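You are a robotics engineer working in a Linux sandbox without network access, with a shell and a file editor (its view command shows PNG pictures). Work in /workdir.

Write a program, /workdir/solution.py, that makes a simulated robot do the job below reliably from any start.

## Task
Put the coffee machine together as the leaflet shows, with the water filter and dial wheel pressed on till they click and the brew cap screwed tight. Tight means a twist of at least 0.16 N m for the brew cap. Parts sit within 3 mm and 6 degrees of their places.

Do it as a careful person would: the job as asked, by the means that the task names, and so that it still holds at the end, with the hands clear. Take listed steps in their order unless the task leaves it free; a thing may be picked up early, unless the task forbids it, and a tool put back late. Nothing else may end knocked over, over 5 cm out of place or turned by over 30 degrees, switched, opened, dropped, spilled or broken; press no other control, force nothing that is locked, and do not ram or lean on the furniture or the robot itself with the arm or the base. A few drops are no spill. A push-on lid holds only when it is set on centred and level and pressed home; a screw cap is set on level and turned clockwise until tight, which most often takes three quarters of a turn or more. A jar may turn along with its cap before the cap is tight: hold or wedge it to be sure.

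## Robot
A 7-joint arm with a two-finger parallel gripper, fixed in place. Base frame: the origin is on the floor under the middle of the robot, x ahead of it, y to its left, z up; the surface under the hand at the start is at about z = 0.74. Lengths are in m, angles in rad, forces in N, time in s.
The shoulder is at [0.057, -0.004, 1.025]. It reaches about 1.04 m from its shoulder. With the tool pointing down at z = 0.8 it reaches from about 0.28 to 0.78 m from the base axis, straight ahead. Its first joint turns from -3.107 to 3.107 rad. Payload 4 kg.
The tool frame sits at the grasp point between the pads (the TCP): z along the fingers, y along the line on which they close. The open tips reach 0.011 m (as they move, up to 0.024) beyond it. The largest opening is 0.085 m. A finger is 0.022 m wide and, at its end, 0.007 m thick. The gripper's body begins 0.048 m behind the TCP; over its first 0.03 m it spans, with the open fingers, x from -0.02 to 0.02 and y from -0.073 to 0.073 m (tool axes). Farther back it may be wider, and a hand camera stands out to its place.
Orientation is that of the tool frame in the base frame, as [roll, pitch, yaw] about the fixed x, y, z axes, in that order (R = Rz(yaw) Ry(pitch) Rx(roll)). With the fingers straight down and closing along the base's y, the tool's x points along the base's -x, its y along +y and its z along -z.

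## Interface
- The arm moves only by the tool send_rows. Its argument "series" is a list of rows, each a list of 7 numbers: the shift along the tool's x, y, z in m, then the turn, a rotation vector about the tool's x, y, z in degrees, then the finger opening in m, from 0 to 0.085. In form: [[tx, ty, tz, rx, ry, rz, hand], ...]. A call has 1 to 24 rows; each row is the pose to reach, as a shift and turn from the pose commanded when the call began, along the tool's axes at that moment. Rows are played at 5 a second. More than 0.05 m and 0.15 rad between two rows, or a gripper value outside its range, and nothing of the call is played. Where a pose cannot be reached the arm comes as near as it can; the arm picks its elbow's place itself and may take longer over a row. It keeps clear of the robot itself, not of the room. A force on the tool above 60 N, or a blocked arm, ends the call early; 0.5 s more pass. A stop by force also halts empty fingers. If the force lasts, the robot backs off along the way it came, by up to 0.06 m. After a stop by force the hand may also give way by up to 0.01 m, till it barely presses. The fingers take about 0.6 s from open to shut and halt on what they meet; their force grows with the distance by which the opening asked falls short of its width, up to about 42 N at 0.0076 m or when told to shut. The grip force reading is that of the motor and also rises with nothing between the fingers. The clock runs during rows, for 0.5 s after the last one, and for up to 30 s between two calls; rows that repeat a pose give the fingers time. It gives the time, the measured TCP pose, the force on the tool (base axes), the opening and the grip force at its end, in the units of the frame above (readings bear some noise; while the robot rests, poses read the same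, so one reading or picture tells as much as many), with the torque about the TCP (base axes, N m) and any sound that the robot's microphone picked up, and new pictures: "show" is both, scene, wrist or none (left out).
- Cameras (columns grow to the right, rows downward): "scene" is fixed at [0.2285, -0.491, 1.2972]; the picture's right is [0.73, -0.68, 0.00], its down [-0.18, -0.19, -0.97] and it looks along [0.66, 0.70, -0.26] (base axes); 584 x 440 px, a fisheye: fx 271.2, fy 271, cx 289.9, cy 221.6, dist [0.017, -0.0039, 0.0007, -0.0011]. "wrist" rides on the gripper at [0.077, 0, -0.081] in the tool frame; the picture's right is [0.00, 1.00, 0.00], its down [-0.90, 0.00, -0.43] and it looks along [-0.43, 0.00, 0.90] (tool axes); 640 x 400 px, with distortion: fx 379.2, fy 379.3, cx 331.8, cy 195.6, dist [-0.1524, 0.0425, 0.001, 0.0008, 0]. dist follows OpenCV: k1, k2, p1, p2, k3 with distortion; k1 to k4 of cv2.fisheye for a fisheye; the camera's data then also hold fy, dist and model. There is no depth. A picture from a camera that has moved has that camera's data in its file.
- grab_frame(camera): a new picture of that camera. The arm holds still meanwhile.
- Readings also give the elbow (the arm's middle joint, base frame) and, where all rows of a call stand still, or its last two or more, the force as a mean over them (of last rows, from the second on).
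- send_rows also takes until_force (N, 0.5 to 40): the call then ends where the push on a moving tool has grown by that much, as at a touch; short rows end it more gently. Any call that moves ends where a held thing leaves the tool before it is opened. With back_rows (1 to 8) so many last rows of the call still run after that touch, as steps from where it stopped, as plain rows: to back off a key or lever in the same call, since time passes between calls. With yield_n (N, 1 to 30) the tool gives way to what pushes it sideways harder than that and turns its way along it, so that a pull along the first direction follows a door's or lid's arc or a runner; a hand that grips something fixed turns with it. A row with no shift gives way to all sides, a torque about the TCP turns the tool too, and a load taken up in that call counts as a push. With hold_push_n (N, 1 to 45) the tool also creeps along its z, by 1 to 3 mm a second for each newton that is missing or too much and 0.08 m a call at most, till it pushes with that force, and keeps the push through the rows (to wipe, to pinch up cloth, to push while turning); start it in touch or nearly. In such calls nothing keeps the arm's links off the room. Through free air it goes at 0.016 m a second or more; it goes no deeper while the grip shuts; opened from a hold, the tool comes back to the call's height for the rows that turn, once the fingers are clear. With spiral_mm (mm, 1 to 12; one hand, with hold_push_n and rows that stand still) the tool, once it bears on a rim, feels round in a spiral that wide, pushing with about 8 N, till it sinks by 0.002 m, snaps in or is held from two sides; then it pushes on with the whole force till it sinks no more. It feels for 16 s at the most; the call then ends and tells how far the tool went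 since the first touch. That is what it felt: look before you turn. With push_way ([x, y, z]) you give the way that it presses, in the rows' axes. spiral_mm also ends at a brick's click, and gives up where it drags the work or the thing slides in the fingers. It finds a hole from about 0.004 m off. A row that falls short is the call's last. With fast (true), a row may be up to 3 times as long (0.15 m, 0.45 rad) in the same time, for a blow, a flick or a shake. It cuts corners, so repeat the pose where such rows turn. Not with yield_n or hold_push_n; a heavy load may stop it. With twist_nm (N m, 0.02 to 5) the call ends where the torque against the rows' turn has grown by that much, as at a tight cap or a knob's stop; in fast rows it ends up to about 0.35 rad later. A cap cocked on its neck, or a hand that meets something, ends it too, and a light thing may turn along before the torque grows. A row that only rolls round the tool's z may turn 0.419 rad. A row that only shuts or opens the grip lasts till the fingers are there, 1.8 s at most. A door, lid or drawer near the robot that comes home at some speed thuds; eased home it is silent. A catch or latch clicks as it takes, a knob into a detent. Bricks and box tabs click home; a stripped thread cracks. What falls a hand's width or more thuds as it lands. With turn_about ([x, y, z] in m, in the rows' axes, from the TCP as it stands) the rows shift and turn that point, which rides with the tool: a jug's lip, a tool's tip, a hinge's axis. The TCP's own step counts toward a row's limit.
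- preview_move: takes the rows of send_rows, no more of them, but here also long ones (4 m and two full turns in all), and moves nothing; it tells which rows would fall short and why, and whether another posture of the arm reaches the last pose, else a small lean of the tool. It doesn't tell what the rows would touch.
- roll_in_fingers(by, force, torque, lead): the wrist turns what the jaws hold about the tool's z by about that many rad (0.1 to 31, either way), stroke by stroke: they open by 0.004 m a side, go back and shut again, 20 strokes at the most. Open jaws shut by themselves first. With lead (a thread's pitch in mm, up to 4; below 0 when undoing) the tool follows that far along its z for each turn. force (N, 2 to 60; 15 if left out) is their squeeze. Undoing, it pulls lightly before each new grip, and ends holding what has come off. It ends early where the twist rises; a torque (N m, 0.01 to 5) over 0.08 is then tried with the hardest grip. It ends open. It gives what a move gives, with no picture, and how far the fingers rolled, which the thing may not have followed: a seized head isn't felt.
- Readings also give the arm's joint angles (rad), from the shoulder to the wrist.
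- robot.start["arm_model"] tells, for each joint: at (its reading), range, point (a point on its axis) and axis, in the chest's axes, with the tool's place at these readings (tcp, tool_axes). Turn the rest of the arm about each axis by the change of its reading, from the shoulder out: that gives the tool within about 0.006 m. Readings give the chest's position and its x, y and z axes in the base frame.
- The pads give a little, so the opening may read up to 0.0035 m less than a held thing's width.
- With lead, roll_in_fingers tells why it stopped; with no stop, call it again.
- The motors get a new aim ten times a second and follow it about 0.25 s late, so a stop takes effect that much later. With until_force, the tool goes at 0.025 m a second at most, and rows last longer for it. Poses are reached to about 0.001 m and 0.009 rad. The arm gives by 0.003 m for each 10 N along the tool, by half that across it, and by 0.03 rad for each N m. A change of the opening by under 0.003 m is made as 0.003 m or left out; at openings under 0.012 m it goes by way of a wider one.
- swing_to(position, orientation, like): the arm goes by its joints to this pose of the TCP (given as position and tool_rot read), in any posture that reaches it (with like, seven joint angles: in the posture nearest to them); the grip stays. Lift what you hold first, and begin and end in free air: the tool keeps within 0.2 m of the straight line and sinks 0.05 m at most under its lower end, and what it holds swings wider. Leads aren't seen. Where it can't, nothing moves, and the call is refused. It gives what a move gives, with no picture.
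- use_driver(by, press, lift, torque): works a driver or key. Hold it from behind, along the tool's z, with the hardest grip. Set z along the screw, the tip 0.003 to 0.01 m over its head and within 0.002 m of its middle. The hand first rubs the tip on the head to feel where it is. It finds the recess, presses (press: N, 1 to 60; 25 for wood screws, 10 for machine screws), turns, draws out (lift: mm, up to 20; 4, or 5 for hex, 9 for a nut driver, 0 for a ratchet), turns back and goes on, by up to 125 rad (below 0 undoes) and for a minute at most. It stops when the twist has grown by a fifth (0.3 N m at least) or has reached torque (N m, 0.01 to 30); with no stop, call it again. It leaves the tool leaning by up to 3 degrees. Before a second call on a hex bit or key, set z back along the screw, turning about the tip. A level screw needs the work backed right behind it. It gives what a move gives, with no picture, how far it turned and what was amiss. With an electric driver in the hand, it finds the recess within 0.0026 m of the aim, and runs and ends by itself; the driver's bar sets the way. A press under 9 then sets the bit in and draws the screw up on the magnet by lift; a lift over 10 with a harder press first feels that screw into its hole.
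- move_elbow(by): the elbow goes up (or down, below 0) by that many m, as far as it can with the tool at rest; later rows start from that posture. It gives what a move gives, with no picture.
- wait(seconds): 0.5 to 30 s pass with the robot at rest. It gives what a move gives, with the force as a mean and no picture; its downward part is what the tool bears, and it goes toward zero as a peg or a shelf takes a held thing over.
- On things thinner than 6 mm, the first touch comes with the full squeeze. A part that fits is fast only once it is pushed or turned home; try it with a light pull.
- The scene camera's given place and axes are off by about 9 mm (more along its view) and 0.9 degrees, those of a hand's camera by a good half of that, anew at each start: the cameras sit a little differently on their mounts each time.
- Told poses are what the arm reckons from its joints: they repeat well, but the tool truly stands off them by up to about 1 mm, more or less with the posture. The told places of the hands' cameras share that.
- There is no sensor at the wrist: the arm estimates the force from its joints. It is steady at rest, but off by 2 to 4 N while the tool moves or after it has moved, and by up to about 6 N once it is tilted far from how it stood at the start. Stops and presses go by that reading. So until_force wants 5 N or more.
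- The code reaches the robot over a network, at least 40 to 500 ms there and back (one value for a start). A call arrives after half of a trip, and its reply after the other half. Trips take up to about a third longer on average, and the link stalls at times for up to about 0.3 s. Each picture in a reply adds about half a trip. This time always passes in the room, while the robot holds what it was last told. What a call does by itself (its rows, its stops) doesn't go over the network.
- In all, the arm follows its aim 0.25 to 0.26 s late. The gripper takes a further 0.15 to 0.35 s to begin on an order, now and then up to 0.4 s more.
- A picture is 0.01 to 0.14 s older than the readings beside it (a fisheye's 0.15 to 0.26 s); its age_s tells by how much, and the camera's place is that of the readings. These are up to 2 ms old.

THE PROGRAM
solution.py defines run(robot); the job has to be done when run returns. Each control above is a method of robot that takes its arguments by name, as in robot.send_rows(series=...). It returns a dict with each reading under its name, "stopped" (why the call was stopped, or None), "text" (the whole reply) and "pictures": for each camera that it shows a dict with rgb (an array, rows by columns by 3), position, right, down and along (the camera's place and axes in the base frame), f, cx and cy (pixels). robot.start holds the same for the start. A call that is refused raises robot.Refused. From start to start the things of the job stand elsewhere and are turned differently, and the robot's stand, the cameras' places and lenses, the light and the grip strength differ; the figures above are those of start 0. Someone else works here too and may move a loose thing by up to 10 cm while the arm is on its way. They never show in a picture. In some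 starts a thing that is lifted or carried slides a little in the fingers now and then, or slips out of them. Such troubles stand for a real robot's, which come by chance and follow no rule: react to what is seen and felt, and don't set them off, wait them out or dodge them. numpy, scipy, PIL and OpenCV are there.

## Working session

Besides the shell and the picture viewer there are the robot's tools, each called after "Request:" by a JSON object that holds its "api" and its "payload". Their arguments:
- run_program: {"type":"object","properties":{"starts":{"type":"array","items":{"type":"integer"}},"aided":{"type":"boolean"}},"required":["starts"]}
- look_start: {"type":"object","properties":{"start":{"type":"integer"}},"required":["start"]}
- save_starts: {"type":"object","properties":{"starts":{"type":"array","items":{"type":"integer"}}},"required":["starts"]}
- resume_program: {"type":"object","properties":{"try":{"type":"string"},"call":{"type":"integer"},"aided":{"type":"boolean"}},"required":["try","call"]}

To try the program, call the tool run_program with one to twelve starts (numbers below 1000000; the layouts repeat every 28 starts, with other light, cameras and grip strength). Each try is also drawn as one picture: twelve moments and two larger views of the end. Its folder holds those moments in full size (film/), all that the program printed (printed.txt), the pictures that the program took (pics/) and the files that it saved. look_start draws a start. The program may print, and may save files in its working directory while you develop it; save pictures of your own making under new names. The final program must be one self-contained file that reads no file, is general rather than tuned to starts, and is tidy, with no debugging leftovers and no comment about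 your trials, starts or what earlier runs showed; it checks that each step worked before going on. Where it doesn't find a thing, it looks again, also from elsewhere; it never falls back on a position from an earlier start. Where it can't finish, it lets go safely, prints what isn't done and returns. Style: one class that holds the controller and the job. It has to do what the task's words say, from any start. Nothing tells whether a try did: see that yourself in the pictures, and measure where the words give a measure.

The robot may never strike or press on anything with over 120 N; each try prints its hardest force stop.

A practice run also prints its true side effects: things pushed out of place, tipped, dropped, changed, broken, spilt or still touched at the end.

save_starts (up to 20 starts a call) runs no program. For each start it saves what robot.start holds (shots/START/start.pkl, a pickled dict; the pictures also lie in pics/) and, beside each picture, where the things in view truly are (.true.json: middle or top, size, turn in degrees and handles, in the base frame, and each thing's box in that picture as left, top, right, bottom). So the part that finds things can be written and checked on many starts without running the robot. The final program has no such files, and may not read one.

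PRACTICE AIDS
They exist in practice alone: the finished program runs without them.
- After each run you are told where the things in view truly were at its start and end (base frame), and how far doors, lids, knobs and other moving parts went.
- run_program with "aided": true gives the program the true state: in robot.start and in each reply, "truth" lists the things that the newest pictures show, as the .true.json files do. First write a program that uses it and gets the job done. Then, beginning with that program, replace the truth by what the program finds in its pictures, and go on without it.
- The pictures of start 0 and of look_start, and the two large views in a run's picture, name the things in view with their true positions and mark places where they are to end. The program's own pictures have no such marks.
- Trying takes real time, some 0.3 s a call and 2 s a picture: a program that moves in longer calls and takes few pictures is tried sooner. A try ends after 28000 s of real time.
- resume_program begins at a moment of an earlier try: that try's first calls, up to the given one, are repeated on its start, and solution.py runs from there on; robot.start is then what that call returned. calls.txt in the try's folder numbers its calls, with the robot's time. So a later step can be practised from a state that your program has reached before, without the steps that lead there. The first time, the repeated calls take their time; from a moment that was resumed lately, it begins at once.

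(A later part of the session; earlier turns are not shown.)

```bash
cd /workdir; sed -n 1,350p src/50_job.py
```

```text
# ---------------------------------------------------------------- the job

SIGHT = 18 * DEG  # between the fingers and a line of sight that passes them freely
SWEEP = 18 * DEG  # between the pictures of a survey
ON_TABLE = np.array([1, 1, 0, 0, 0, 20.0])  # how a thing on the table may be off, for each metre of doubt
ANYHOW = np.array([1, 1, 1, 20, 20, 20.0])  # the same for a thing that may be raised or tilted
SLIDE = np.array([4 * MM, 0.7 * MM, 5 * DEG])  # how a load may move between the pads: down, across and tilting
TIGHT = 0.3  # N m, well over what the cap needs
GIVE = 0.0003  # of the arm along the tool, for each newton
FLOORS = np.array([0, 16, 47, 126, 135]) * MM  # the table, the machine's base, the grid, the lid and the top
AWKWARD = 3  # the cost from which a grasp is cramped or near the arm's limits
SHOVE = 0.07  # how far the fingers push a part that they cannot grasp
WELLS = 9 * MM  # how deep the seats in the machine's base are
SEARCHES = [  # a slanted look near by or a sweep at a radius; a faint find counts only at last
    Bag(slant=slant, radius=radius, least=least) for slant, radius, least in
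    ((8, 0, 0.4), (0, 0.55, 0.4), (35, 0, 0.36), (0, 0.66, 0.36), (0, 0.42, 0.3), (20, 0, 0), (0, 0.55, 0))]


def no_cover(_):
    return NO_FACES


def is_seen(found):
    return found.edge > 0.25 and found.score > 0.18 or found.edge > 0.55 and found.colour > 0.12


def best_borne_out(fits):
    """Of like poses, the one that explains the most edges: one that only lacks some of them fits well, too."""
    merits = [found.prior * found.edge * (found.colour + 0.7 * np.clip(found.contrast, -0.6, 0.6)) for found in fits]
    return fits[np.argmax([found.count * (merit - 0.45 * max(merits)) for found, merit in zip(fits, merits)])]


class Trouble(Exception):
    """A step did not work."""


class CoffeeMachineBuilder:
    def __init__(self, robot):
        self.robot = robot
        self.arm = arm_from(robot.start)
        self.held = None
        self.fast = False  # the part in work has clicked or is tight
        self.lost = None  # where it was last known, if it has gone astray
        self.misses = []  # where it seemed to lie but could not be taken
        self.take(robot.start)
        self.opening = OPEN
        told = inverse(self.tool) @ camera_pose(robot.start["pictures"]["wrist"])
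        self.camera = Bag(told=told, mount=told, table=USUAL_TABLE)
        self.machine = None
        self.machine_doubtful = False
        self.ground = None
        self.places = {}
        self.seated = []
        self.failures = Counter()

    # ------------------------------------------------------------ moving

    def take(self, reply):
        """Note a reply's readings. Returns whether the call was stopped."""
        self.tool = frame(reply["position"], Rotation.from_euler("xyz", reply["tool_rot"]).as_matrix())
        self.joints, self.width = np.array(reply["joint angles"]), reply["width"]
        self.force, self.moment = np.array(reply["force"]), np.array(reply["moment"])
        self.fast |= any(sound in reply.get("heard", "") for sound in ("snap", "click"))
        if self.held and ("left the tool" in str(reply["stopped"])
                          or self.width < max(self.held.width - 6 * MM, 0.4 * self.held.width)):
            self.places.pop(self.held.part.name)
            self.lost, self.held = self.tool @ self.held.pose, None
            raise Trouble("it slipped out of the fingers")
        return bool(reply["stopped"])

    def rows_to(self, poses):
        rows, last = [], np.zeros(3)
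        for step in inverse(self.tool) @ np.array(poses):
            turn = rotation_of(step)
            last = min(turn, turn - 2 * np.pi * unit(turn), key=lambda option: norm(option - last))
            rows.append([*step[:3, 3].tolist(), *(last / DEG).tolist(), self.opening])
        return rows

    def follow(self, poses, **guards):
        """Pass through the poses and come to rest. Returns whether the tool was stopped on the way."""
        poses = [*poses, poses[-1]]
        for first in range(0, len(poses), 24):
            if self.take(self.robot.send_rows(series=self.rows_to(poses[first:first + 24]), **guards)):
                return True
        return False

    def move(self, *goals, step=0.02, **guards):
        poses = [self.tool]
        for goal in goals:
            poses += line(poses[-1], goal, step)
        if self.follow(poses[1:], **guards):
            raise Trouble("the hand met something")

    def settle(self, goal):
        """Take out what the arm is off by after a move."""
        for _ in range(3):
            if norm((self.tool - goal)[:3, 3]) > 0.55 * MM or norm(rotation_of(inverse(goal) @ self.tool)) > 0.4 * DEG:
                self.move(goal, goal)

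    def set_fingers(self, opening):
        self.opening = float(opening)
        self.take(self.robot.send_rows(series=[[0, 0, 0, 0, 0, 0, self.opening]] * 3))

    def open_hand(self):
        """Open the fingers wide, as soon as there is room for that."""
        tools = [shifted(self.tool, UP * height) for height in np.arange(0, 0.15, 0.02)]
        tool = next((tool for tool in tools if self.clearance([tool], hand_points(OPEN)) > 4 * MM), tools[-1])
        if tool is not tools[0]:
            self.move(within_reach(self.arm, tool))
        if self.opening < OPEN:
            self.set_fingers(OPEN)

    def load_points(self):
        return apply(self.held.pose, self.held.part.shape.skin) if self.held else np.zeros((0, 3))

    def rise(self, pose, load):
        """Poses from this one up to where hand and load pass over everything."""
        tallest = max([0.145] + [apply(pose, shape.skin)[:, 2].max() - TABLE for shape, pose in self.things()])
        height = TABLE + tallest + 0.04 + norm(load, axis=1).max(initial=0.04) - pose[2, 3]
        heights = np.linspace(0, height, int(height / 0.03) + 2)[1:] if height > 0 else ()
        return [within_reach(self.arm, shifted(pose, UP * z)) for z in heights] or [pose]

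    def skylines(self):
        """How high things stand over each cell of the table, as maps with margins of 5 to 30 mm round them."""
        tops = np.zeros_like(self.ground.hill)
        for shape, pose in self.things():
            for solid in shape.solids:
                corners = apply(pose @ solid.pose, solid.half * list(product((-1, 1), repeat=3)))
                corners -= self.ground.cells[0, 0]
                hull = cv2.convexHull(np.int32(np.round(corners[:, :2] / 0.005)))
                tops = np.maximum(tops, cv2.fillConvexPoly(np.zeros_like(tops), hull, corners[:, 2].max()))
        discs = [cv2.getStructuringElement(cv2.MORPH_ELLIPSE, (size, size)) for size in range(3, 15, 2)]
        return [np.maximum(self.ground.hill, cv2.dilate(tops, disc)) for disc in discs]

    def low_road(self, goal, joints, points):
        """Poses that take the load to the goal low over the table, round what stands there and clear of its edge.

        The hand turns as on the joints' own way. A node of the search is the load's x and y and how far that turn is.
        """
        load, skylines, step = self.load_points(), self.skylines(), 0.02
        turns = step * np.arange(int(np.abs(joints - self.joints) @ (7.5, 2, 4, 2, 7.5, 7.5, 7.5)) + 2)
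        own_way = [self.tool, *(tool_at(self.arm, q) for q in np.linspace(self.joints, joints, len(turns))[1:-1]), goal]
        turning = Slerp(turns, Rotation.from_matrix(np.array(own_way)[:, :3, :3]))
        ends = np.array([(*apply(tool, load.mean(0))[:2], turn) for tool, turn in ((self.tool, 0), (goal, turns[-1]))])

        def tools_at(nodes, widest):
            tools = np.tile(np.eye(4), (len(nodes), 1, 1))
            tools[:, :3, :3] = turning(np.clip(nodes[:, 2], 0, turns[-1])).as_matrix()
            tools[:, :3, 3] = nodes - tools[:, :3, :3] @ load.mean(0)
            for tool, from_end in zip(tools, KDTree(ends).query(nodes)[0]):
                spots, skyline = apply(tool, points), skylines[min(int(from_end / 0.015), widest)]
                tool[2, 3] += (self.on_ground(skyline, spots) - spots[:, 2]).max() + TABLE + 0.025
            return tools

        def rate(nodes):
            tools = tools_at(nodes, 5)
            fall = tools[:, 2, 3] + (tools[:, 2, :3] @ load.T).min(1) - TABLE
            edge = (0.03 / (0.01 + self.on_ground(self.ground.inside, nodes))) ** 2
            effort = np.minimum(strain(self.arm, tools[:, None]).min(1), 100)
            return fall, fall + (0.1 + 3 * fall) * edge + 0.02 * (1 + effort)
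        cells = self.ground.cells[::4, ::4, :2].reshape(-1, 2)
        cells = cells[KDTree(np.linspace(*ends[:, :2], 20)).query(cells)[0] < 0.27]
        grid = np.array([ends[0], *((x, y, turn) for turn, (x, y) in product(turns, cells)), ends[1]])
        falls, perils = np.concatenate([rate(nodes) for nodes in np.array_split(grid, len(turns))], 1)
        road = tools_at(safest_way(grid, falls, perils, step), 3)
        road[[0, -1], 2, 3] = np.maximum(road[[0, -1], 2, 3], (self.tool[2, 3], goal[2, 3]))
        road[:, 2, 3] = maximum_filter1d(road[:, 2, 3], 3)
        return [*(within_reach(self.arm, tool) for tool in road), goal]

    def can_follow(self, poses):
        some = [poses[k] for k in np.unique(np.linspace(0, len(poses) - 1, 24).astype(int))]
        try:
            return "would fall short" not in self.robot.preview_move(series=self.rows_to(some))
        except self.robot.Refused:
            return False

    def go(self, goal, onward=()):
        """Travel to a pose in free air, in a posture from which the arm can follow the onward poses."""
        load = self.load_points()
        swivel = strain(self.arm, np.array([goal, *onward])).argmin()
        joints, points = postures(self.arm, goal)[swivel], np.concatenate([hand_points(round(self.width, 3)), load])
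        if self.held:
            road = self.low_road(goal, joints, points)
            if self.can_follow([*road, *onward]):
                return self.move(*road, step=0.03)
        if np.abs(joints - self.joints).max() < 0.6 and self.clearance(line(self.tool, goal), points) > 0.012:
            return self.move(goal)
        way_up, way_down = self.rise(self.tool, load), self.rise(goal, load)[::-1]
        if way_up[-1] is not self.tool:
            self.move(*way_up, step=0.035)
        start = postures(self.arm, self.tool)[0]
        pieces = int(abs(self.bearing(goal[:3, 3]) - self.bearing(self.tool[:3, 3])) / 1.1) + 1
        for like in np.linspace(start, joints, pieces + 1)[1:-1]:
            self.swing(self.rise(tool_at(self.arm, like), load)[-1], like, swivel)
        self.swing(way_down[0], joints, swivel)
        if way_down[0] is not goal:
            self.move(*way_down[1:], goal, step=0.035)

    def swing(self, goal, like, swivel):
        """Go by the joints to the goal, or as near to it as their limits allow in this posture."""
        wanted = like + wrapped(postures(self.arm, goal)[swivel] - like)
        joints = np.clip(wanted, self.arm.limits[:, 0] + 0.05, self.arm.limits[:, 1] - 0.05)
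        if (joints != wanted).any():
            goal = tool_at(self.arm, joints)
        try:
            reply = self.robot.swing_to(position=goal[:3, 3].tolist(), like=joints.tolist(),
                                        orientation=Rotation.from_matrix(goal[:3, :3]).as_euler("xyz").tolist())
        except self.robot.Refused:
            via = [tool_at(self.arm, q) for q in np.linspace(self.joints, joints, 6)[1:-1]]
            return self.move(*via, goal, step=0.035)
        if self.take(reply):
            raise Trouble("the hand met something")

    # ------------------------------------------------------------ what stands where

    def things(self, but=None):
        """Shape and pose of all that is known and not in the hand."""
        poses = {**self.places, **{part.name: self.machine @ part.seat for part in self.seated}}
        known = [(part.shape, poses[part.name]) for part in PARTS
                 if part.name in poses and part is not but and not (self.held and part is self.held.part)]
        return known + ([(MACHINE, self.machine)] if self.machine is not None else [])

    def clearance(self, tools, points, but=None):
        """How near the points on the tool come to anything, at any of these poses."""
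        points = np.concatenate([apply(tool, points) for tool in tools])
        gap = points[:, 2].min() - TABLE
        for shape, pose in self.things(but):
            for solid in shape.solids:
                near = points[norm(points - (pose @ solid.pose)[:3, 3], axis=1) < norm(solid.half) + 0.03]
                gap = distance(solid, pose, near).min(initial=gap)
        return gap

    def cover(self, but=None, machine=True):
        """A function that gives the faces which may hide something in a view."""
        faces = [apply(pose, shape.faces) for shape, pose in self.things(but) if machine or shape is not MACHINE]
        faces = np.concatenate([NO_FACES, *faces])
        if self.held and self.held.part is not but:
            load = apply(inverse(self.camera.mount) @ self.held.pose, self.held.part.shape.faces)
            return lambda view: np.concatenate([apply(view.from_base, faces), load])
        return lambda view: apply(view.from_base, faces)

    def map_table(self, views):
        """Mark where the table is bare or bears known things. Far-off rest is taken for a steep hill."""
        cells = table_cells(self.arm.shoulder + (0.3, 0, 0), 1.0, 0.005)
        votes = [sample((likeness(view.colour, "table") - 0.4) * view.free, warp(view, cells)) for view in views]
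        bare = sum(votes) > 0.1
        bare |= distance(MACHINE.solids[0], self.machine, cells.reshape(-1, 3)).reshape(bare.shape) < 0.02
        bare = cv2.morphologyEx(np.uint8(bare), cv2.MORPH_OPEN, np.ones((4, 4)))
        table = cv2.morphologyEx(bare, cv2.MORPH_CLOSE, cv2.getStructuringElement(cv2.MORPH_ELLIPSE, (29, 29)))
        inside, outside = (0.005 * cv2.distanceTransform(mask, cv2.DIST_L2, 5) for mask in (table, 1 - table))
        far = norm((cells - self.arm.shoulder)[..., :2], axis=2) > 0.6
        self.ground = Bag(cells=cells, inside=inside, hill=np.minimum(1.6 * outside, 0.28) * far)

    def on_ground(self, layer, points):
        return sample(layer, (points[:, :2] - self.ground.cells[0, 0, :2]) / 0.005)

    # ------------------------------------------------------------ seeing

    def picture(self):
        return view_from(self.robot.grab_frame(camera="wrist")["pictures"]["wrist"], self.width, self.camera)

    def bearing(self, point):
        return np.arctan2(*(point - self.arm.shoulder)[1::-1])

    def look(self, target, heading, slant, span, either_side=False):
        """A picture of the target from that far off, with the camera slanted toward the heading."""
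        aim = self.camera.mount[:3, 3] + span * np.array([-np.sin(SIGHT), 0, np.cos(SIGHT)])
        points, options = np.concatenate([hand_points(OPEN), self.load_points()]), []
        for side, turn, less in product((0, 180)[:1 + either_side], (0, 25, -25, 50, -50), (0, 10, 25, 45)):
            tool = pointing_down(heading + (side + turn) * DEG, slant - SIGHT - less * DEG)
            wanted = shifted(tool, target - tool[:3, :3] @ aim)
            tool = within_reach(self.arm, wanted)
            cost = abs(turn) / 60 + less / (12 if either_side else 25)
            cost += (25 if either_side else 8) * norm(tool - wanted) / span
            options.append((cost + min(strain(self.arm, tool[None]).min(), 30) / 3, tool))
        least, best = np.inf, None
        for cost, tool in sorted(options, key=lambda option: option[0]):
            for _ in range(20):
                if cost < least and (self.clearance([tool], points) < 0.03 or self.hills([tool]).dip > 0):
                    cost, tool = cost + 0.3, within_reach(self.arm, shifted(tool, UP * 0.015))
            if cost < least:
                cost += 80 * self.hills([tool]).height
            if either_side and cost < least:
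                eye = apply(tool, self.camera.mount[:3, 3])
                ray = np.linspace(eye, target + 0.06 * unit(eye - target), 25)
                cost += 3 * (self.clearance([np.eye(4)], ray) < 0.01)
            if cost < least:
                least, best = cost, tool
        self.go(best)
        return self.picture()

    def hills(self, tools):
        """How high the hills are under the hand, where there may be a wall, and how deep it dips into them."""
        points = np.concatenate([apply(tool, hand_points(OPEN)[::3]) for tool in tools])
        heights = self.on_ground(self.ground.hill, points) if self.ground else np.zeros(1)
        return Bag(height=heights.max(), dip=max(0, (heights + TABLE - points[:, 2]).max()))

    def overhead(self, bearing, radius):
        target = (*(self.arm.shoulder[:2] + radius * np.array([np.cos(bearing), np.sin(bearing)])), TABLE)
        return self.look(np.array(target), bearing + np.pi / 2, 0, 0.47)

    def find_machine(self):
        """Look to ever wider sides for the red body, and take pictures from all round it."""
        first = self.bearing(self.tool[:3, 3])
        for side in (0, -1, 1, -2, 2, -3, 3):
            view = self.overhead(first + side * 1.5 * SWEEP, 0.55)
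            cells = table_cells(view.tool[:2, 3], 0.4, 0.005) + UP * 0.135
            red = sample(likeness(view.colour, "red") * view.free, warp(view, cells)) > 0.6
            red = cv2.erode(np.uint8(red), np.ones((7, 7))) > 0
            if red.sum() < 10:
                continue
            target = np.median(cells[red], 0) - UP * 0.135
            bearing = self.bearing(target)
            views = [self.look(target, bearing + heading, 0, 0.47) for heading in (np.pi / 2, np.pi / 4)]
            for pose in candidates(relief(views, target, 0.32, 0.004), MACHINE, np.eye(4), 1):
                self.machine = pose
                views += [self.look(pose[:3, 3] + UP * 0.05, bearing + heading * DEG, slant * DEG, 0.36)
                          for heading, slant in ((140, 35), (80, 8), (15, 30), (-35, 5), (-85, 35), (-140, 10))]
                if self.calibrate(views):
                    return
        raise Trouble("the machine was not found")

    def calibrate(self, views):
        """Fit the machine's place and the camera's mount together; the finger pads then pin down the mount's shift."""
        camera = self.camera
        camera.table = np.median([view.table for view in views], 0)
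        whole = [view_from(view.picture, None, camera) for view in views]
        pivot, slack, reaches = camera.mount[:3, 3], (4, 4, 7, 11, 11, 11), (12, 8, 6, 4, 3)
        for _ in range(3):
            machine, mount = self.machine, camera.mount

            def pose_in(view, x):
                return inverse(view.tool @ nudged(mount, x[6:], pivot)) @ nudged(machine, x, machine[:3, 3])
            spread = np.array([*reaches[0] * 0.4 * ON_TABLE, *slack]) * MM
            x = fit(MACHINE_HULL, views, pose_in, spread, no_cover, reaches)
            self.machine, mount = nudged(machine, x, machine[:3, 3]), nudged(mount, x[6:], pivot)
            shift = fit(PADS, whole, lambda _, x: inverse(shifted(mount, x)), np.full(3, 1.5 * MM), no_cover)
            camera.mount = shifted(mount, shift)
            pivot, slack, reaches = PADS.points.mean(0), (0, 0, 0, 6, 6, 6), (4, 3, 2, 2)
            views = [view_from(view.picture, view.opening, camera) for view in views]
        return judge(MACHINE, views, lambda view: view.from_base @ self.machine, no_cover).score > 0.3

    def refit(self, shape, pose, views, spread, cover):
        """The pose that suits the views best near this one, and how well it does."""
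        pivot = apply(pose, shape.points.mean(0))
        x = fit(shape, views, lambda view, x: view.from_base @ nudged(pose, x, pivot), spread, cover)
        pose = nudged(pose, x, pivot)
        return Bag(pose=pose, **vars(judge(shape, views, lambda view: view.from_base @ pose, cover)))

    def weigh(self, part, pose, views, spread, prior):
```

```bash
cd /workdir; sed -n 351,680p src/50_job.py
```

```text
        """Refit a loose part, and rank the fit by how likely such a pose is."""
        middle = apply(pose, part.middle)
        views = [view for view in views if norm(apply(view.from_base, middle)[:2]) < apply(view.from_base, middle)[2]]
        found = self.refit(part.shape, pose, views, spread, self.cover(part))
        found.part, found.middle = part, apply(found.pose, part.middle)
        found.prior = prior * 0.8 ** sum(norm(apply(miss, part.middle) - found.middle) < 0.02
                                         and miss[:3, 2] @ found.pose[:3, 2] > 0.7 for miss in self.misses)
        found.rank = found.prior * found.score
        return found

    def fit_flat(self, part, pose, views, doubt, prior=1.0):
        """The best fit of a part that lies flat, trying both ways round where its ends differ."""
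        ends = (0, np.pi) if part.turns == 1 or flips_of(pose) == 1 else (0,)
        poses = [nudged(pose, np.array([0, 0, 0, 0, 0, end]), apply(pose, part.middle)) for end in ends]
        fits = [self.weigh(part, pose, views, doubt * ON_TABLE, prior * share) for pose, share in zip(poses, (1, 0.92))]
        return best_borne_out(fits)

    def fit_askew(self, part, pose, views, prior):
        """Fits of a part that may lean on something near this pose."""
        fits = []
        for x, y in ((0, 0), (1, 0), (-1, 0), (0, 1), (0, -1)):
            leaning = nudged(pose, np.array([0, 0, 0, x, y, 0]) * 14 * DEG, apply(pose, part.middle))
            for doubt in (7 * MM, 3 * MM):
                found = self.weigh(part, leaning, views, doubt * ANYHOW, prior)
                leaning = found.pose
            fits.append(found)
        return fits

    def has_room(self, part, pose, slack):
        """Whether the part would be over the table there and reach into nothing by more than that slack."""
        skin = apply(pose, part.shape.skin)
        gaps = [skin[:, 2].min() - TABLE]
        for shape, other in self.things(part):
            for solid in shape.solids:
                gaps.append(distance(solid, other, skin + UP * WELLS * (solid is MACHINE.solids[0])).min())
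            if shape is not MACHINE:
                gaps += [distance(solid, pose, apply(other, shape.skin)).min() for solid in part.shape.solids]
        return min(gaps) > -slack and self.on_ground(self.ground.inside, apply(pose, part.middle)[None])[0] > 4 * MM

    def could_lean(self, part, pose, slack):
        """Whether the part would have room there and touch something."""
        return self.has_room(part, pose, slack) and self.clearance([pose], part.shape.skin, part) < slack

    def could_rest(self, part, pose):
        """Whether the part could lie there with something under its middle."""
        foot = np.array([[*apply(pose, part.middle)[:2], apply(pose, part.shape.skin)[:, 2].min()]])
        return abs(self.clearance([np.eye(4)], foot, part)) < 3 * MM and self.could_lean(part, pose, 3 * MM)

    def is_in_seat(self, part, pose, slack=1.0):
        """Whether the part would lie in its seat at this pose, if perhaps not yet all the way."""
        off = inverse(self.machine @ part.seat) @ pose
        shift, back = apply(off, part.middle) - part.middle, unit(part.way[-2] - part.way[-1])
        turn = np.arccos(np.clip(min(off[2, 2], off[0, 0] if part.turns == 1 else 1), -1, 1))
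        most = {"push": 0.07, "screw": 0.014}.get(part.finish, 0.008)
        return (norm(np.cross(shift, back)) < 6 * MM * slack and abs(shift @ back) < most * slack
                and turn < 12 * DEG * slack ** 1.5)

    def suspects(self, part, ground, views, floors):
        """Where the part seems to lie flat at one of these heights over the table, the likeliest first."""
        found = [self.fit_flat(part, pose, views, 3 * MM, rest.prior * (0.92 if floor else 1))
                 for rest in part.rests if rest.prior == 1 or self.lost is not None
                 for floor in floors
                 for pose in candidates(ground, part.shape, shifted(rest.pose, UP * floor), 6 if floor else 14)
                 if self.could_lean(part, pose, 3 * MM if self.lost is None else 10 * MM)]
        return sorted(found, key=lambda found: -found.rank)

    def sweep(self, radius):
        """Pictures of the table to both sides of the machine, and their relief."""
        middle = self.bearing(self.machine[:3, 3])
        views = [self.overhead(middle + side * SWEEP, radius) for side in np.arange(-3.5, 4)]
        return views, relief(views, self.arm.shoulder + apply(spin(middle), np.array([0.4, 0, 0])), 0.72)

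    def survey(self):
        """Map the table and find the parts on it."""
        views, ground = self.sweep(0.55)
        self.map_table(views)
        fits = [found for part in PARTS for found in self.suspects(part, ground, views, FLOORS[:1])]
        for found in sorted(fits, key=lambda found: -found.rank):
            if is_seen(found) and found.part.name not in self.places and self.could_rest(found.part, found.pose):
                self.places[found.part.name] = found.pose

    def seek(self, part, ground, views, floors, guesses):
        """The likeliest fit, if any, of a part that has gone astray and may lie anyhow."""
        flat = self.suspects(part, ground, views, floors)
        fits = [found for found in flat if self.could_rest(part, found.pose)]
        seeds = [(pose, 1) for pose in guesses]
        for flips in range(3):
            seeds += [(found.pose, found.prior) for found in flat if flips_of(found.pose) == flips][:2]
        leaning = [found for pose, prior in seeds for found in self.fit_askew(part, pose, views, 0.88 * prior)]
        for found in sorted(leaning, key=lambda found: -found.rank)[:1]:
            leaning += self.fit_askew(part, found.pose, views, found.prior)
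        fits += [found for found in leaning
                 if self.could_lean(part, found.pose, 4.5 * MM) or self.is_in_seat(part, found.pose, 2.5)]
        seat = self.machine @ part.seat
        if any(norm((seat - pose)[:2, 3]) < 0.1 for pose in guesses):
            fits += [self.weigh(part, seat, views, MM * ANYHOW, 1), *self.fit_askew(part, seat, views, 0.88)]
        fits = [found for found in fits if is_seen(found)]
        if not fits:
            return None
        best = max(fits, key=lambda found: found.rank / (1 + norm(found.middle[:2] - self.lost[:2, 3])))
        return best_borne_out([found for found in fits if norm(found.middle - best.middle) < 0.03])

    def search_near(self, part, slant):
        """Look for a part from three sides, around and under the place where it was last known."""
        landing = self.lost
        while self.clearance([landing], part.shape.skin, part) > 3 * MM:
            landing = shifted(landing, -UP * 3 * MM)
        target = apply(landing, part.middle)
        views = [self.look(target, self.bearing(target) + heading * DEG, slant, 0.42) for heading in (80, 0, -80)]
        return self.seek(part, relief(views, target, 0.3), views, FLOORS, [landing])

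    def inspect(self, part, pose, least):
        """Measure a part near this pose from close by. Returns whether its edges show at least that well."""
        self.places[part.name] = pose
        target, bearing = apply(pose, part.middle), self.bearing(pose[:3, 3])
        side = np.arctan2(pose[1, 0], pose[0, 0]) if part.turns and not flips_of(pose) % 2 else bearing + np.pi / 2
        views = [self.look(target, side, 45 * DEG, 0.28, either_side=True)]
        side = wrapped(np.arctan2(self.tool[1, 0], self.tool[0, 0]) - bearing)
        views.append(self.look(target, bearing + side / 2, 0, 0.3))
        if self.lost is None:
            found = self.fit_flat(part, pose, views, 4 * MM)
        else:
            views.append(self.look(target, bearing + side - np.sign(side) * np.pi / 2, 35 * DEG, 0.28, True))
            found = self.seek(part, relief(views, target, 0.12), views, FLOORS, [pose])
        del self.places[part.name]
        if norm((pose - self.machine)[:2, 3]) > 0.19:  # away from the machine, little can pass for a part
            least *= 0.75
        if found and is_seen(found) and found.edge > least:
            self.places[part.name] = found.pose
        return part.name in self.places

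    def locate(self, part):
        """Measure a loose part afresh, searching ever wider if it is not where it was. Returns whether it is found."""
        last = self.places.get(part.name)
        if last is not None and self.inspect(part, last, 0 if self.lost is None else SEARCHES[0].least):
            return True
        if self.lost is None:
            self.lost = self.machine if last is None else last
        for search in SEARCHES:
            if search.slant:
                found = self.search_near(part, search.slant * DEG)
            else:
                views, ground = self.sweep(search.radius)
                found = self.seek(part, ground, views, FLOORS[:1], [])
            if found and self.inspect(part, found.pose, search.least):
                return True
            if found:
                self.misses.append(found.pose)
        return False

    def see_load(self, view, pose, spread):
        """The held part's pose in the fingers as this picture has it near the given one, and how well its edges fit."""
        shape, to_camera, faces = self.held.part.shape, inverse(self.camera.mount), self.cover(self.held.part)(view)
        down, pads = unit(-view.tool[2, :3] * (1, 0, 1)), UP * (fingertip(self.width) - 8 * MM)

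        def slid(x):
            return nudged(pose, np.array([*(x[0] * down + x[1] * np.cross((0, 1, 0), down)), 0, x[2], 0]), pads)
        seen = slid(fit(shape, [view], lambda _, x: to_camera @ slid(x), spread, lambda _: faces))
        return Bag(pose=seen, edge=judge(shape, [view], lambda _: to_camera @ seen, lambda _: faces).edge)

    def has_slid(self, view):
        """Note how the held part sits in the fingers now. Returns whether that is far from how it was taken."""
        held = self.held
        still, moved = (self.see_load(view, held.seen, share * SLIDE) for share in (0.08, 1))
        if moved.edge > still.edge + 0.08:
            held.pose, held.seen = moved.pose @ inverse(held.seen) @ held.pose, moved.pose
        change, pads = held.pose @ inverse(held.taken), UP * (fingertip(self.width) - 8 * MM)
        return norm(apply(change, pads) - pads) > 2.4 * MM or norm(rotation_of(change)) > 2.5 * DEG

    def see_machine(self, view):
        """How the machine stands off its known place in this picture, which takes in the arm's own error there."""
        for doubt in (2 * MM, 7 * MM):
            spread = np.array([doubt, doubt, 0.7 * MM, 0.002, 0.002, 4 * doubt])
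            found = self.refit(MACHINE, self.machine, [view], spread, self.cover(machine=False))
            if found.edge > 0.35:
                break
        if found.edge < 0.2:
            self.machine_doubtful = True
            raise Trouble("the machine is not where it was")
        if norm(apply(found.pose, MACHINE.skin) - apply(self.machine, MACHINE.skin), axis=1).max() > 4 * MM:
            self.machine_doubtful = True
        return found.pose @ inverse(self.machine)

    def remeasure_machine(self):
        """Find the machine anew near its last place, with all that is seated on it."""
        target, bearing = self.machine[:3, 3], self.bearing(self.machine[:3, 3])
        views = [self.look(target, bearing + heading * DEG, 12 * DEG, 0.47) for heading in (80, 0, -80)]
        poses = [self.machine, *candidates(relief(views, target, 0.32, 0.004), MACHINE, np.eye(4), 2)]
        fits = [self.refit(MACHINE, pose, views, 4 * MM * ON_TABLE, self.cover(machine=False)) for pose in poses]
        self.machine, self.machine_doubtful = max(fits, key=lambda found: found.edge).pose, False

    # ------------------------------------------------------------ planning

    def backed(self, tool, by=0.05):
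        return tool @ frame(-UP * by)

    def site(self, part, grasps, poses, way, wide=False):
        """A function that rates a grasp for handling the part at the best of these poses, and lower bounds for it."""
        tools = np.array(poses)[None] @ np.array([grasp.pose for grasp in grasps])[:, None]
        tilt = np.arccos(np.clip(-tools[..., 2, 2], -1, 1))
        ends = shifted(tools[tilt < 62 * DEG], way[-1])
        paths = np.stack([*(shifted(ends, offset - way[-1]) for offset in way),
                          self.backed(ends, 0.025), self.backed(ends)], 1)
        bounds = np.full(tilt.shape, np.inf)
        bounds[tilt < 62 * DEG] = strain(self.arm, paths).min(-1) if len(ends) else 0
        bounds += 1.2 * (tilt / (45 * DEG)) ** 2

        def rate(index):
            grasp, best = grasps[index], Bag(cost=np.inf)
            hand, load = hand_points(grasp.width), apply(inverse(grasp.pose), part.shape.skin)
            for k in np.argsort(bounds[index]):
                if bounds[index, k] >= best.cost:
                    break
                path = [shifted(tools[index, k], offset) for offset in way]
                parting = [path[-1], self.backed(path[-1], 0.025), self.backed(path[-1])]
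                opening = grasp.wide if wide else min(OPEN, grasp.width + 0.007)
                gap = min(self.clearance(path, hand, part), self.clearance(parting, hand_points(opening), part))
                if gap > 0.8 * MM:
                    above = self.clearance(self.rise(path[0], load), np.concatenate([hand[::4], load]), part)
                    cost = bounds[index, k] + 2.5 * np.exp(-gap / 0.004) + 3 * np.exp(-above / 0.004)
                    cost += 60 * self.hills(path).dip
                    if above > 0 and cost < best.cost:
                        best = Bag(cost=cost, pose=poses[k], way=way)
            return best
        return Bag(rate=cache(rate), bounds=bounds.min(1))

    def free_spot(self, part):
        """A bare place on the table within easy reach."""
        cells = self.ground.cells[::3, ::3].reshape(-1, 3)
        room = self.ground.inside[::3, ::3].ravel()
        for shape, pose in self.things(part):
            for solid in shape.solids:
                room = np.minimum(room, distance(solid, pose, cells + UP * 0.01))
        out = norm((cells - self.arm.shoulder)[:, :2], axis=1)
        away = norm(cells - self.places[part.name][:3, 3], axis=1)
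        return cells[np.argmax(np.minimum(room, 0.11) - 0.5 * np.maximum(np.abs(out - 0.5) - 0.08, 0) - 0.04 * away)]

    def stage(self, part, grasps, rest, spot):
        """A site on the table. A part that is laid down there does not point its top away from the arm."""
        poses = [frame(spot) @ spin(angle * DEG) @ rest.pose @ twin
                 for angle in range(0, 360, 20) for twin in (part.twins[::3] if rest.flips == 1 else part.twins[:1])]
        poses = [pose for pose in poses if pose[:2, 2] @ unit((spot - self.arm.shoulder)[:2]) < 0.2]
        return self.site(part, grasps, poses, np.array(down(0.02, 0)), wide=True)

    def source(self, part, shifts=((0, 0, 0),)):
        """The site where a loose part lies."""
        poses = [shifted(self.places[part.name] @ twin, shift) for shift in shifts for twin in part.twins]
        return self.site(part, part.grasps, poses, np.array(down(0.03, 0)), wide=True)

    def hardship(self, part):
        """The least cost of taking a loose part, or any cost that is not awkward."""
        source, least = self.source(part), np.inf
        for index in np.argsort(source.bounds):
            if least > max(source.bounds[index], AWKWARD):
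                least = min(least, source.rate(index).cost)
        return least

    def hemmed_in_by(self, part):
        """The loose parts that would be much harder to take once this one is in its seat."""
        seat = self.machine @ part.seat
        near = [other for other in PARTS[PARTS.index(part) + 1:]
                if other.name in self.places and norm((self.places[other.name] - seat)[:2, 3]) < 0.2]
        self.seated.append(part)
        costs = [self.hardship(other) for other in near]
        self.seated.pop()
        return [other for other, cost in zip(near, costs) if cost > AWKWARD and cost > self.hardship(other) + 1]

    def plan(self, part, to_seat, cramped=False):
        """The best grasp, if any, with where to take the part: to its seat, or else to a better start on the table.

        A part that lies askew is first moved to the open. So is one that is too cramped for a true grasp,
        which is taken a little off its middle.
        """
        pose = self.places[part.name]
        source = self.source(part, outline(0, 6 * MM)[::4]) if cramped else self.source(part)
        seat = self.site(part, part.grasps, self.machine @ part.seat @ part.twins, part.way @ self.machine[:3, :3].T)
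        if part.finish == "screw":
            seat.bounds[[grasp.pose[2, 2] > -np.cos(6 * DEG) for grasp in part.grasps]] = np.inf
        if cramped or not to_seat or 0.07 < norm(pose[:2, 2]) < 0.997:
            seat.bounds[:] = np.inf
        costs = [grasp.cost + 0.4 * self.failures[id(grasp)] for grasp in part.grasps]
        flips, spot = flips_of(pose), self.free_spot(part)
        targets = [(0, seat)]
        for rest in part.rests:
            if rest.flips <= flips:
                detour = (2 if flips else 4) + 3 * rest.flips + 5 * (0 < flips == rest.flips)
                targets.append((detour, self.stage(part, part.grasps, rest, spot)))
        options = [(detour + cost + target.bounds[index], index, target)
                   for detour, target in targets for index, cost in enumerate(costs)]
        best = Bag(cost=np.inf)
        for bound, index, target in sorted(options, key=lambda option: option[0] + source.bounds[option[1]]):
            if bound + source.bounds[index] >= best.cost:
                break
            if bound + source.rate(index).cost < best.cost:
                cost = bound - target.bounds[index] + source.rate(index).cost + target.rate(index).cost
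                if cost < best.cost:
                    best = Bag(cost=cost, grasp=part.grasps[index], source=source.rate(index),
                               target=target.rate(index), direct=target is seat)
        return best if best.cost < np.inf else None

    def plan_shove(self, part):
        """The way of the shut fingers that pushes a part toward the open, off its middle so that it also turns."""
        pose, spot, points = self.places[part.name], self.free_spot(part), hand_points(0)
        skin, middle = apply(pose, part.shape.skin), apply(pose, part.middle)
        heights = skin[:, 2].min() + 5 * MM, skin[:, 2].max() - 20 * MM
        options = []
        for angle, heading, lean, side, high in product(
                range(0, 360, 20), range(0, 360, 90), (0, 20, -20, 40, -40), (0, 1), (0, 1)):
            way, aside = spin(angle * DEG)[:3, :2].T * [[1], [2 * side - 1]]
            tip = middle + way * ((skin - middle) @ way).min() + 0.65 * aside * ((skin - middle) @ aside).max()
            tip[2] = max(heights[:1 + high]) + 0.011 * abs(np.sin(lean * DEG))
            touch = shifted(pointing_down(self.bearing(middle) + heading * DEG, lean * DEG), tip)
            start, end = (shifted(self.backed(touch, fingertip(0)), way * along) for along in (-0.035, SHOVE))
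            tools, goal = [self.backed(start), start, end], middle + way * SHOVE
            if norm((goal - self.arm.shoulder)[:2]) < max(0.6, norm((middle - self.arm.shoulder)[:2]) + 0.01):
                cost = strain(self.arm, np.array(tools)).min() + abs(lean) / 40 + 2 * side + high
                cost += 30 * norm(goal - spot)
                options.append(Bag(cost=cost, tools=tools, pose=shifted(pose, way * SHOVE * 0.7)))
        for option in sorted(options, key=lambda option: option.cost):
            above, start, end = option.tools
            if (option.cost < np.inf and self.has_room(part, option.pose, 3 * MM) and self.hills(option.tools).dip == 0
                    and self.on_ground(self.ground.inside, apply(option.pose, part.shape.skin)).min() > 0
                    and self.clearance(line(above, start), points) > 3 * MM
                    and self.clearance(line(start, end), points, part) > 3 * MM):
                return option
        raise Trouble("no grasp is free")
```

```bash
cd /workdir; cat src/60_handle.py
```

```text
    # ------------------------------------------------------------ handling

    def pick(self, part, plan):
        grasp, pose, tool = plan.grasp, self.places[part.name], plan.source.pose @ plan.grasp.pose
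        self.set_fingers(grasp.wide)
        self.go(self.backed(tool), [tool])
        found = self.refit(part.shape, pose, [self.picture()], 1.2 * MM * ON_TABLE, self.cover(part))
        if found.edge < 0.25 or found.edge < 0.5 and found.score < 0.1:
            self.misses.append(pose)
            raise Trouble("it is no longer where it was")
        self.places[part.name], tool = found.pose, found.pose @ inverse(pose) @ tool
        self.move(self.backed(tool, 0.04))
        if self.follow(line(self.tool, tool, 0.005), until_force=9):  # the joints' friction may pass for a touch
            self.move(tool, step=0.005, until_force=8)
        self.settle(tool)
        tool = self.tool
        self.set_fingers(0)
        if not max(grasp.width - 5 * MM, 0.2 * grasp.width) < self.width < grasp.width + 3 * MM:
            self.misses.append(pose)
            self.lost = pose
            self.let_go(grasp.wide)
            raise Trouble("the fingers missed it")
        pose = inverse(grasp.pose)
        pose[[0, 2], 3] = (inverse(tool) @ found.pose)[[0, 2], 3]
        if part.finish == "screw" and self.is_in_seat(part, found.pose):
            self.take(self.robot.roll_in_fingers(by=-14, force=18, torque=3 * TIGHT, lead=-4))
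            self.set_fingers(0)
            tool = self.tool
        self.held, self.lost = Bag(part=part, width=self.width, pose=pose, taken=pose), None
        self.held.seen = self.see_load(self.picture(), pose, SLIDE * (0.3, 1, 0.2)).pose
        if self.follow(line(self.tool, shifted(tool, UP * 0.03), 0.005), until_force=15):
            self.move(tool, step=0.005)
            self.let_go(grasp.wide)
            self.lost, self.fast = found.pose, part.finish == "click" and self.is_in_seat(part, found.pose)
            raise Trouble("it is caught on something")
        self.fast, self.misses = False, []

    def shove(self, part):
        """Push a part that no grasp reaches to where one may."""
        self.lost = self.places[part.name]
        self.misses.append(self.lost)
        plan = self.plan_shove(part)
        above, start, end = plan.tools
        self.set_fingers(0)
        self.go(above, [start, end])
        self.move(start, step=0.005, until_force=12)
        self.follow(line(self.tool, end, 0.005), until_force=10)
        self.lost = self.places[part.name] = plan.pose
        back = between(self.tool, start, 0.2)
        self.move(back, self.backed(back, 0.07), step=0.01)

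    def let_go(self, opening=None):
        """Open the fingers and draw them back."""
        if self.held:
            self.places[self.held.part.name] = self.tool @ self.held.pose
        self.held = None
        self.set_fingers(opening or min(OPEN, self.width + 0.009))
        self.move(self.backed(self.tool), step=0.01)

    def tools_for(self, pose, way):
        """Where the tool has to be for its load to pass along this way to the pose."""
        return [shifted(pose, offset) @ inverse(self.held.pose) for offset in way]

    def advance(self, goal, way, force):
        """Push on toward the goal and a little beyond. Returns how far short of it the tool ends."""
        self.follow(line(self.tool, shifted(goal, way * MM), 0.002), until_force=force)
        return (goal - self.tool)[:3, 3] @ way

    def press(self, way, force, **more):
        """Bear along this way with that force for a moment, then take the strain out of the arm."""
        self.follow([self.tool] * 7, hold_push_n=force, push_way=(way @ self.tool[:3, :3]).tolist(), **more)
        self.follow([shifted(self.tool, -way * GIVE * (force - 3))])

    def set_aside(self, target):
        """Stand the load on the table."""
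        part, tools = self.held.part, self.tools_for(target.pose, target.way)
        self.go(tools[0], tools[1:])
        self.has_slid(self.picture())
        tools = self.tools_for(target.pose, target.way)
        self.settle(tools[0])
        self.advance(shifted(tools[-1], -UP * 3 * MM), -UP, 6)
        self.let_go()
        self.places[part.name] = target.pose

    def put_down(self):
        """Set the load on the table in the way that the hand manages best."""
        part, width = self.held.part, round(self.width, 3)
        grasp = Bag(pose=inverse(self.held.pose), width=width, wide=min(OPEN, width + 0.01))
        spot = self.free_spot(part)
        targets = [(self.stage(part, [grasp], rest, spot).rate(0), rest.flips) for rest in part.rests]
        target = min(targets, key=lambda pair: pair[0].cost + 3 * pair[1])[0]
        if target.cost == np.inf:
            raise Trouble("there is no room to put it down")
        self.set_aside(target)

    def enter(self, part, tools, way):
        """Lead the load into its seat, feeling for the opening if need be. Returns whether it went in."""
        allowed = {"click": 4, "screw": 10, "push": 10}.get(part.finish, 2.2) * MM
        legs = zip([self.tool, *tools[1:]], tools[1:-1])
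        if self.follow([pose for start, end in legs for pose in line(start, end, 0.005)], until_force=9):
            return False
        self.settle(tools[-2])
        if self.advance(tools[-1], way, 10) > allowed:
            self.press(way, 9, spiral_mm=4)
            self.advance(shifted(self.tool, way * ((tools[-1] - self.tool)[:3, 3] @ way)), way, 10)
        return -3 * MM < (tools[-1] - self.tool)[:3, 3] @ way < allowed and not self.has_slid(self.picture())

    def insert(self, part, target):
        """Bring the held part to its seat, fasten it there and let go. Returns the seat as it was seen."""
        way, tools = unit(target.way[-1] - target.way[-2]), self.tools_for(target.pose, target.way)
        self.go(tools[0], tools[1:])
        for _ in range(2):
            view = self.picture()
            if self.has_slid(view):
                raise Trouble("it has slid in the fingers")
            seat = self.see_machine(view) @ target.pose
            if self.machine_doubtful:
                raise Trouble("the machine has moved")
            tools = self.tools_for(seat, target.way)
            if self.enter(part, tools, way):
                break
            inside = (self.tool - tools[-2])[:3, 3] @ way
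            self.move(*([shifted(self.tool, -way * inside)] if inside > 0 else []), tools[1], tools[0], step=0.005)
        else:
            self.lost = seat  # it may be the wrong way up
            raise Trouble("it would not go in")
        if part.finish == "screw":
            self.screw()
        if part.finish == "click":
            self.click_home(26)
        self.let_go()
        return seat

    def click_home(self, most):
        """Press ever harder until it clicks."""
        for force in range(18, most + 1, 4):
            if not self.fast:
                self.press(-UP, force)

    def press_top(self, part, seat):
        """Press a part home with shut fingers on its top. Returns whether it clicked."""
        tool = frame(rotation=self.tool[:3, :3])
        touch = shifted(tool, seat[:3, 3] + UP * 2 * part.middle[2] - tool[:3, 2] * fingertip(0))
        self.move(shifted(touch, UP * 0.03))
        self.set_fingers(0)
        self.move(shifted(touch, UP * 0.014))
        self.advance(touch, -UP, 8)
        self.click_home(38)
        self.move(shifted(touch, UP * 0.04))
        return self.fast

    def push_home(self, part, seat):
        """Push the bin on with shut fingers on its handle. Returns whether it stops at its seat's depth."""
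        tool, way = frame(rotation=self.tool[:3, :3]), seat[:3, 1]
        tip = tool[:3, 2] * fingertip(0)
        touch = shifted(tool, apply(seat, np.array([0, -43.6, 31]) * MM) - tip - way * 0.011 * abs(tool[2, 2]))
        ready = shifted(touch, -way * (0.018 + (seat - self.places[part.name])[:3, 3] @ way))
        self.move(self.backed(ready))
        self.set_fingers(0)
        self.move(ready)
        self.follow(line(self.tool, shifted(touch, -way * 0.006), 0.004), until_force=12)
        for force in (8, 10, 12):
            stopped = self.follow(line(self.tool, shifted(touch, way * 0.011), 0.001), until_force=force)
            short = (touch - self.tool)[:3, 3] @ way
            if short < 1.5 * MM:
                break
        self.places[part.name] = shifted(seat, -way * max(short, 0))
        back = shifted(self.tool, -way * 0.015)
        self.move(back, self.backed(back), step=0.01)
        return stopped and short < 2.5 * MM or self.check(part)

    def screw(self):
        """Turn the cap on until even a fresh grip no longer moves it with TIGHT."""
        self.places[self.held.part.name] = self.tool @ self.held.pose
        self.held = None
        for _ in range(4):
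            reply = self.robot.roll_in_fingers(by=14, force=18, torque=TIGHT, lead=4)
            self.take(reply)
            self.opening = self.width
            self.fast = "twist" in str(reply["stopped"]) and abs(reply["fingers rolled"]) < 0.3
            if self.fast:
                break

    def check(self, part):
        """Whether the part is seen at its seat, from above or else also from the side."""
        self.open_hand()
        seat, views = self.machine @ part.seat, []
        middle, front = apply(seat, part.middle), np.arctan2(-seat[1, 1], -seat[0, 1])
        for heading in (None, front, front + np.pi / 2):
            view = self.picture() if heading is None else self.look(middle, heading, 50 * DEG, 0.27, either_side=True)
            view.from_base = view.from_base @ self.see_machine(view)
            views.append(view)
            found = self.refit(part.shape, seat, views, 2.5 * MM * ANYHOW, self.cover(part))
            off = inverse(seat) @ found.pose
            turn = norm(rotation_of(off)[:3 if part.turns else 2])
            shift = norm(apply(off, part.middle) - part.middle)
            if found.edge > 0.3 and shift < (1.4 + 0.4 * len(views)) * MM and turn < (1.5 + len(views)) * DEG:
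                return True
        return False

    def finish(self, part, seat):
        """Do what a part in its seat still needs. Returns whether it is then as it should be."""
        if part.finish == "push":
            return self.push_home(part, seat)
        if part.finish == "click":
            return self.fast or self.press_top(part, seat)
        return (self.fast or not part.finish) and self.check(part)

    def return_to_seat(self, part, plan):
        """Bring the empty hand to where this plan would have left it. Returns the seat as it is seen from there."""
        tool = shifted(plan.target.pose, plan.target.way[-1]) @ plan.grasp.pose
        self.set_fingers(plan.grasp.wide)
        self.go(self.backed(tool), [tool])
        return self.see_machine(self.picture()) @ self.machine @ part.seat

    def bring(self, part, to_seat):
        """Take a part to its seat, or else to the open. After any trouble, get the hand free and begin again."""
        self.fast, self.lost, self.misses, plan = False, None, [], None
        for _ in range(14):
            try:
                if self.machine_doubtful:
                    self.remeasure_machine()
                if self.held:
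                    self.put_down()
                self.open_hand()
                if len(self.misses) > 14 or not self.locate(part):
                    print(f"{part.name}: it is nowhere to be had")
                    return False
                fell_in = plan and plan.direct and self.is_in_seat(part, self.places[part.name])
                if fell_in and self.finish(part, self.return_to_seat(part, plan)):
                    return True
                plan = self.plan(part, to_seat) or self.plan(part, to_seat, cramped=True)
                if not plan:
                    self.shove(part)
                    continue
                self.pick(part, plan)
                if not plan.direct:
                    self.set_aside(plan.target)
                    if not to_seat:
                        return True
                elif self.finish(part, self.insert(part, plan.target)):
                    return True
                else:
                    self.lost = self.places[part.name]
                    raise Trouble("it is not home")
            except (Trouble, self.robot.Refused) as trouble:
                print(f"{part.name}: {trouble}")
                if plan:
                    self.failures[id(plan.grasp)] += 1
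        return False

    def stand_clear(self):
        """Set down whatever is in the hand and lift the hand away."""
        for step in (lambda: self.held and self.put_down(), self.open_hand,
                     lambda: self.move(*self.rise(self.tool, self.load_points()))):
            try:
                step()
            except (Trouble, self.robot.Refused) as trouble:
                print(f"While clearing away: {trouble}")

    def build(self):
        try:
            self.find_machine()
            self.survey()
            for part in PARTS:
                for other in self.hemmed_in_by(part):
                    self.bring(other, to_seat=False)
                if not self.bring(part, to_seat=True):
                    break
                self.seated.append(part)
        except (Trouble, self.robot.Refused) as trouble:
            print(trouble)
        self.stand_clear()
        missing = [part.name for part in PARTS[len(self.seated):]]
        print(f"Not done: {', '.join(missing)}." if missing else "The coffee machine is put together.")


def run(robot):
    CoffeeMachineBuilder(robot).build()
```

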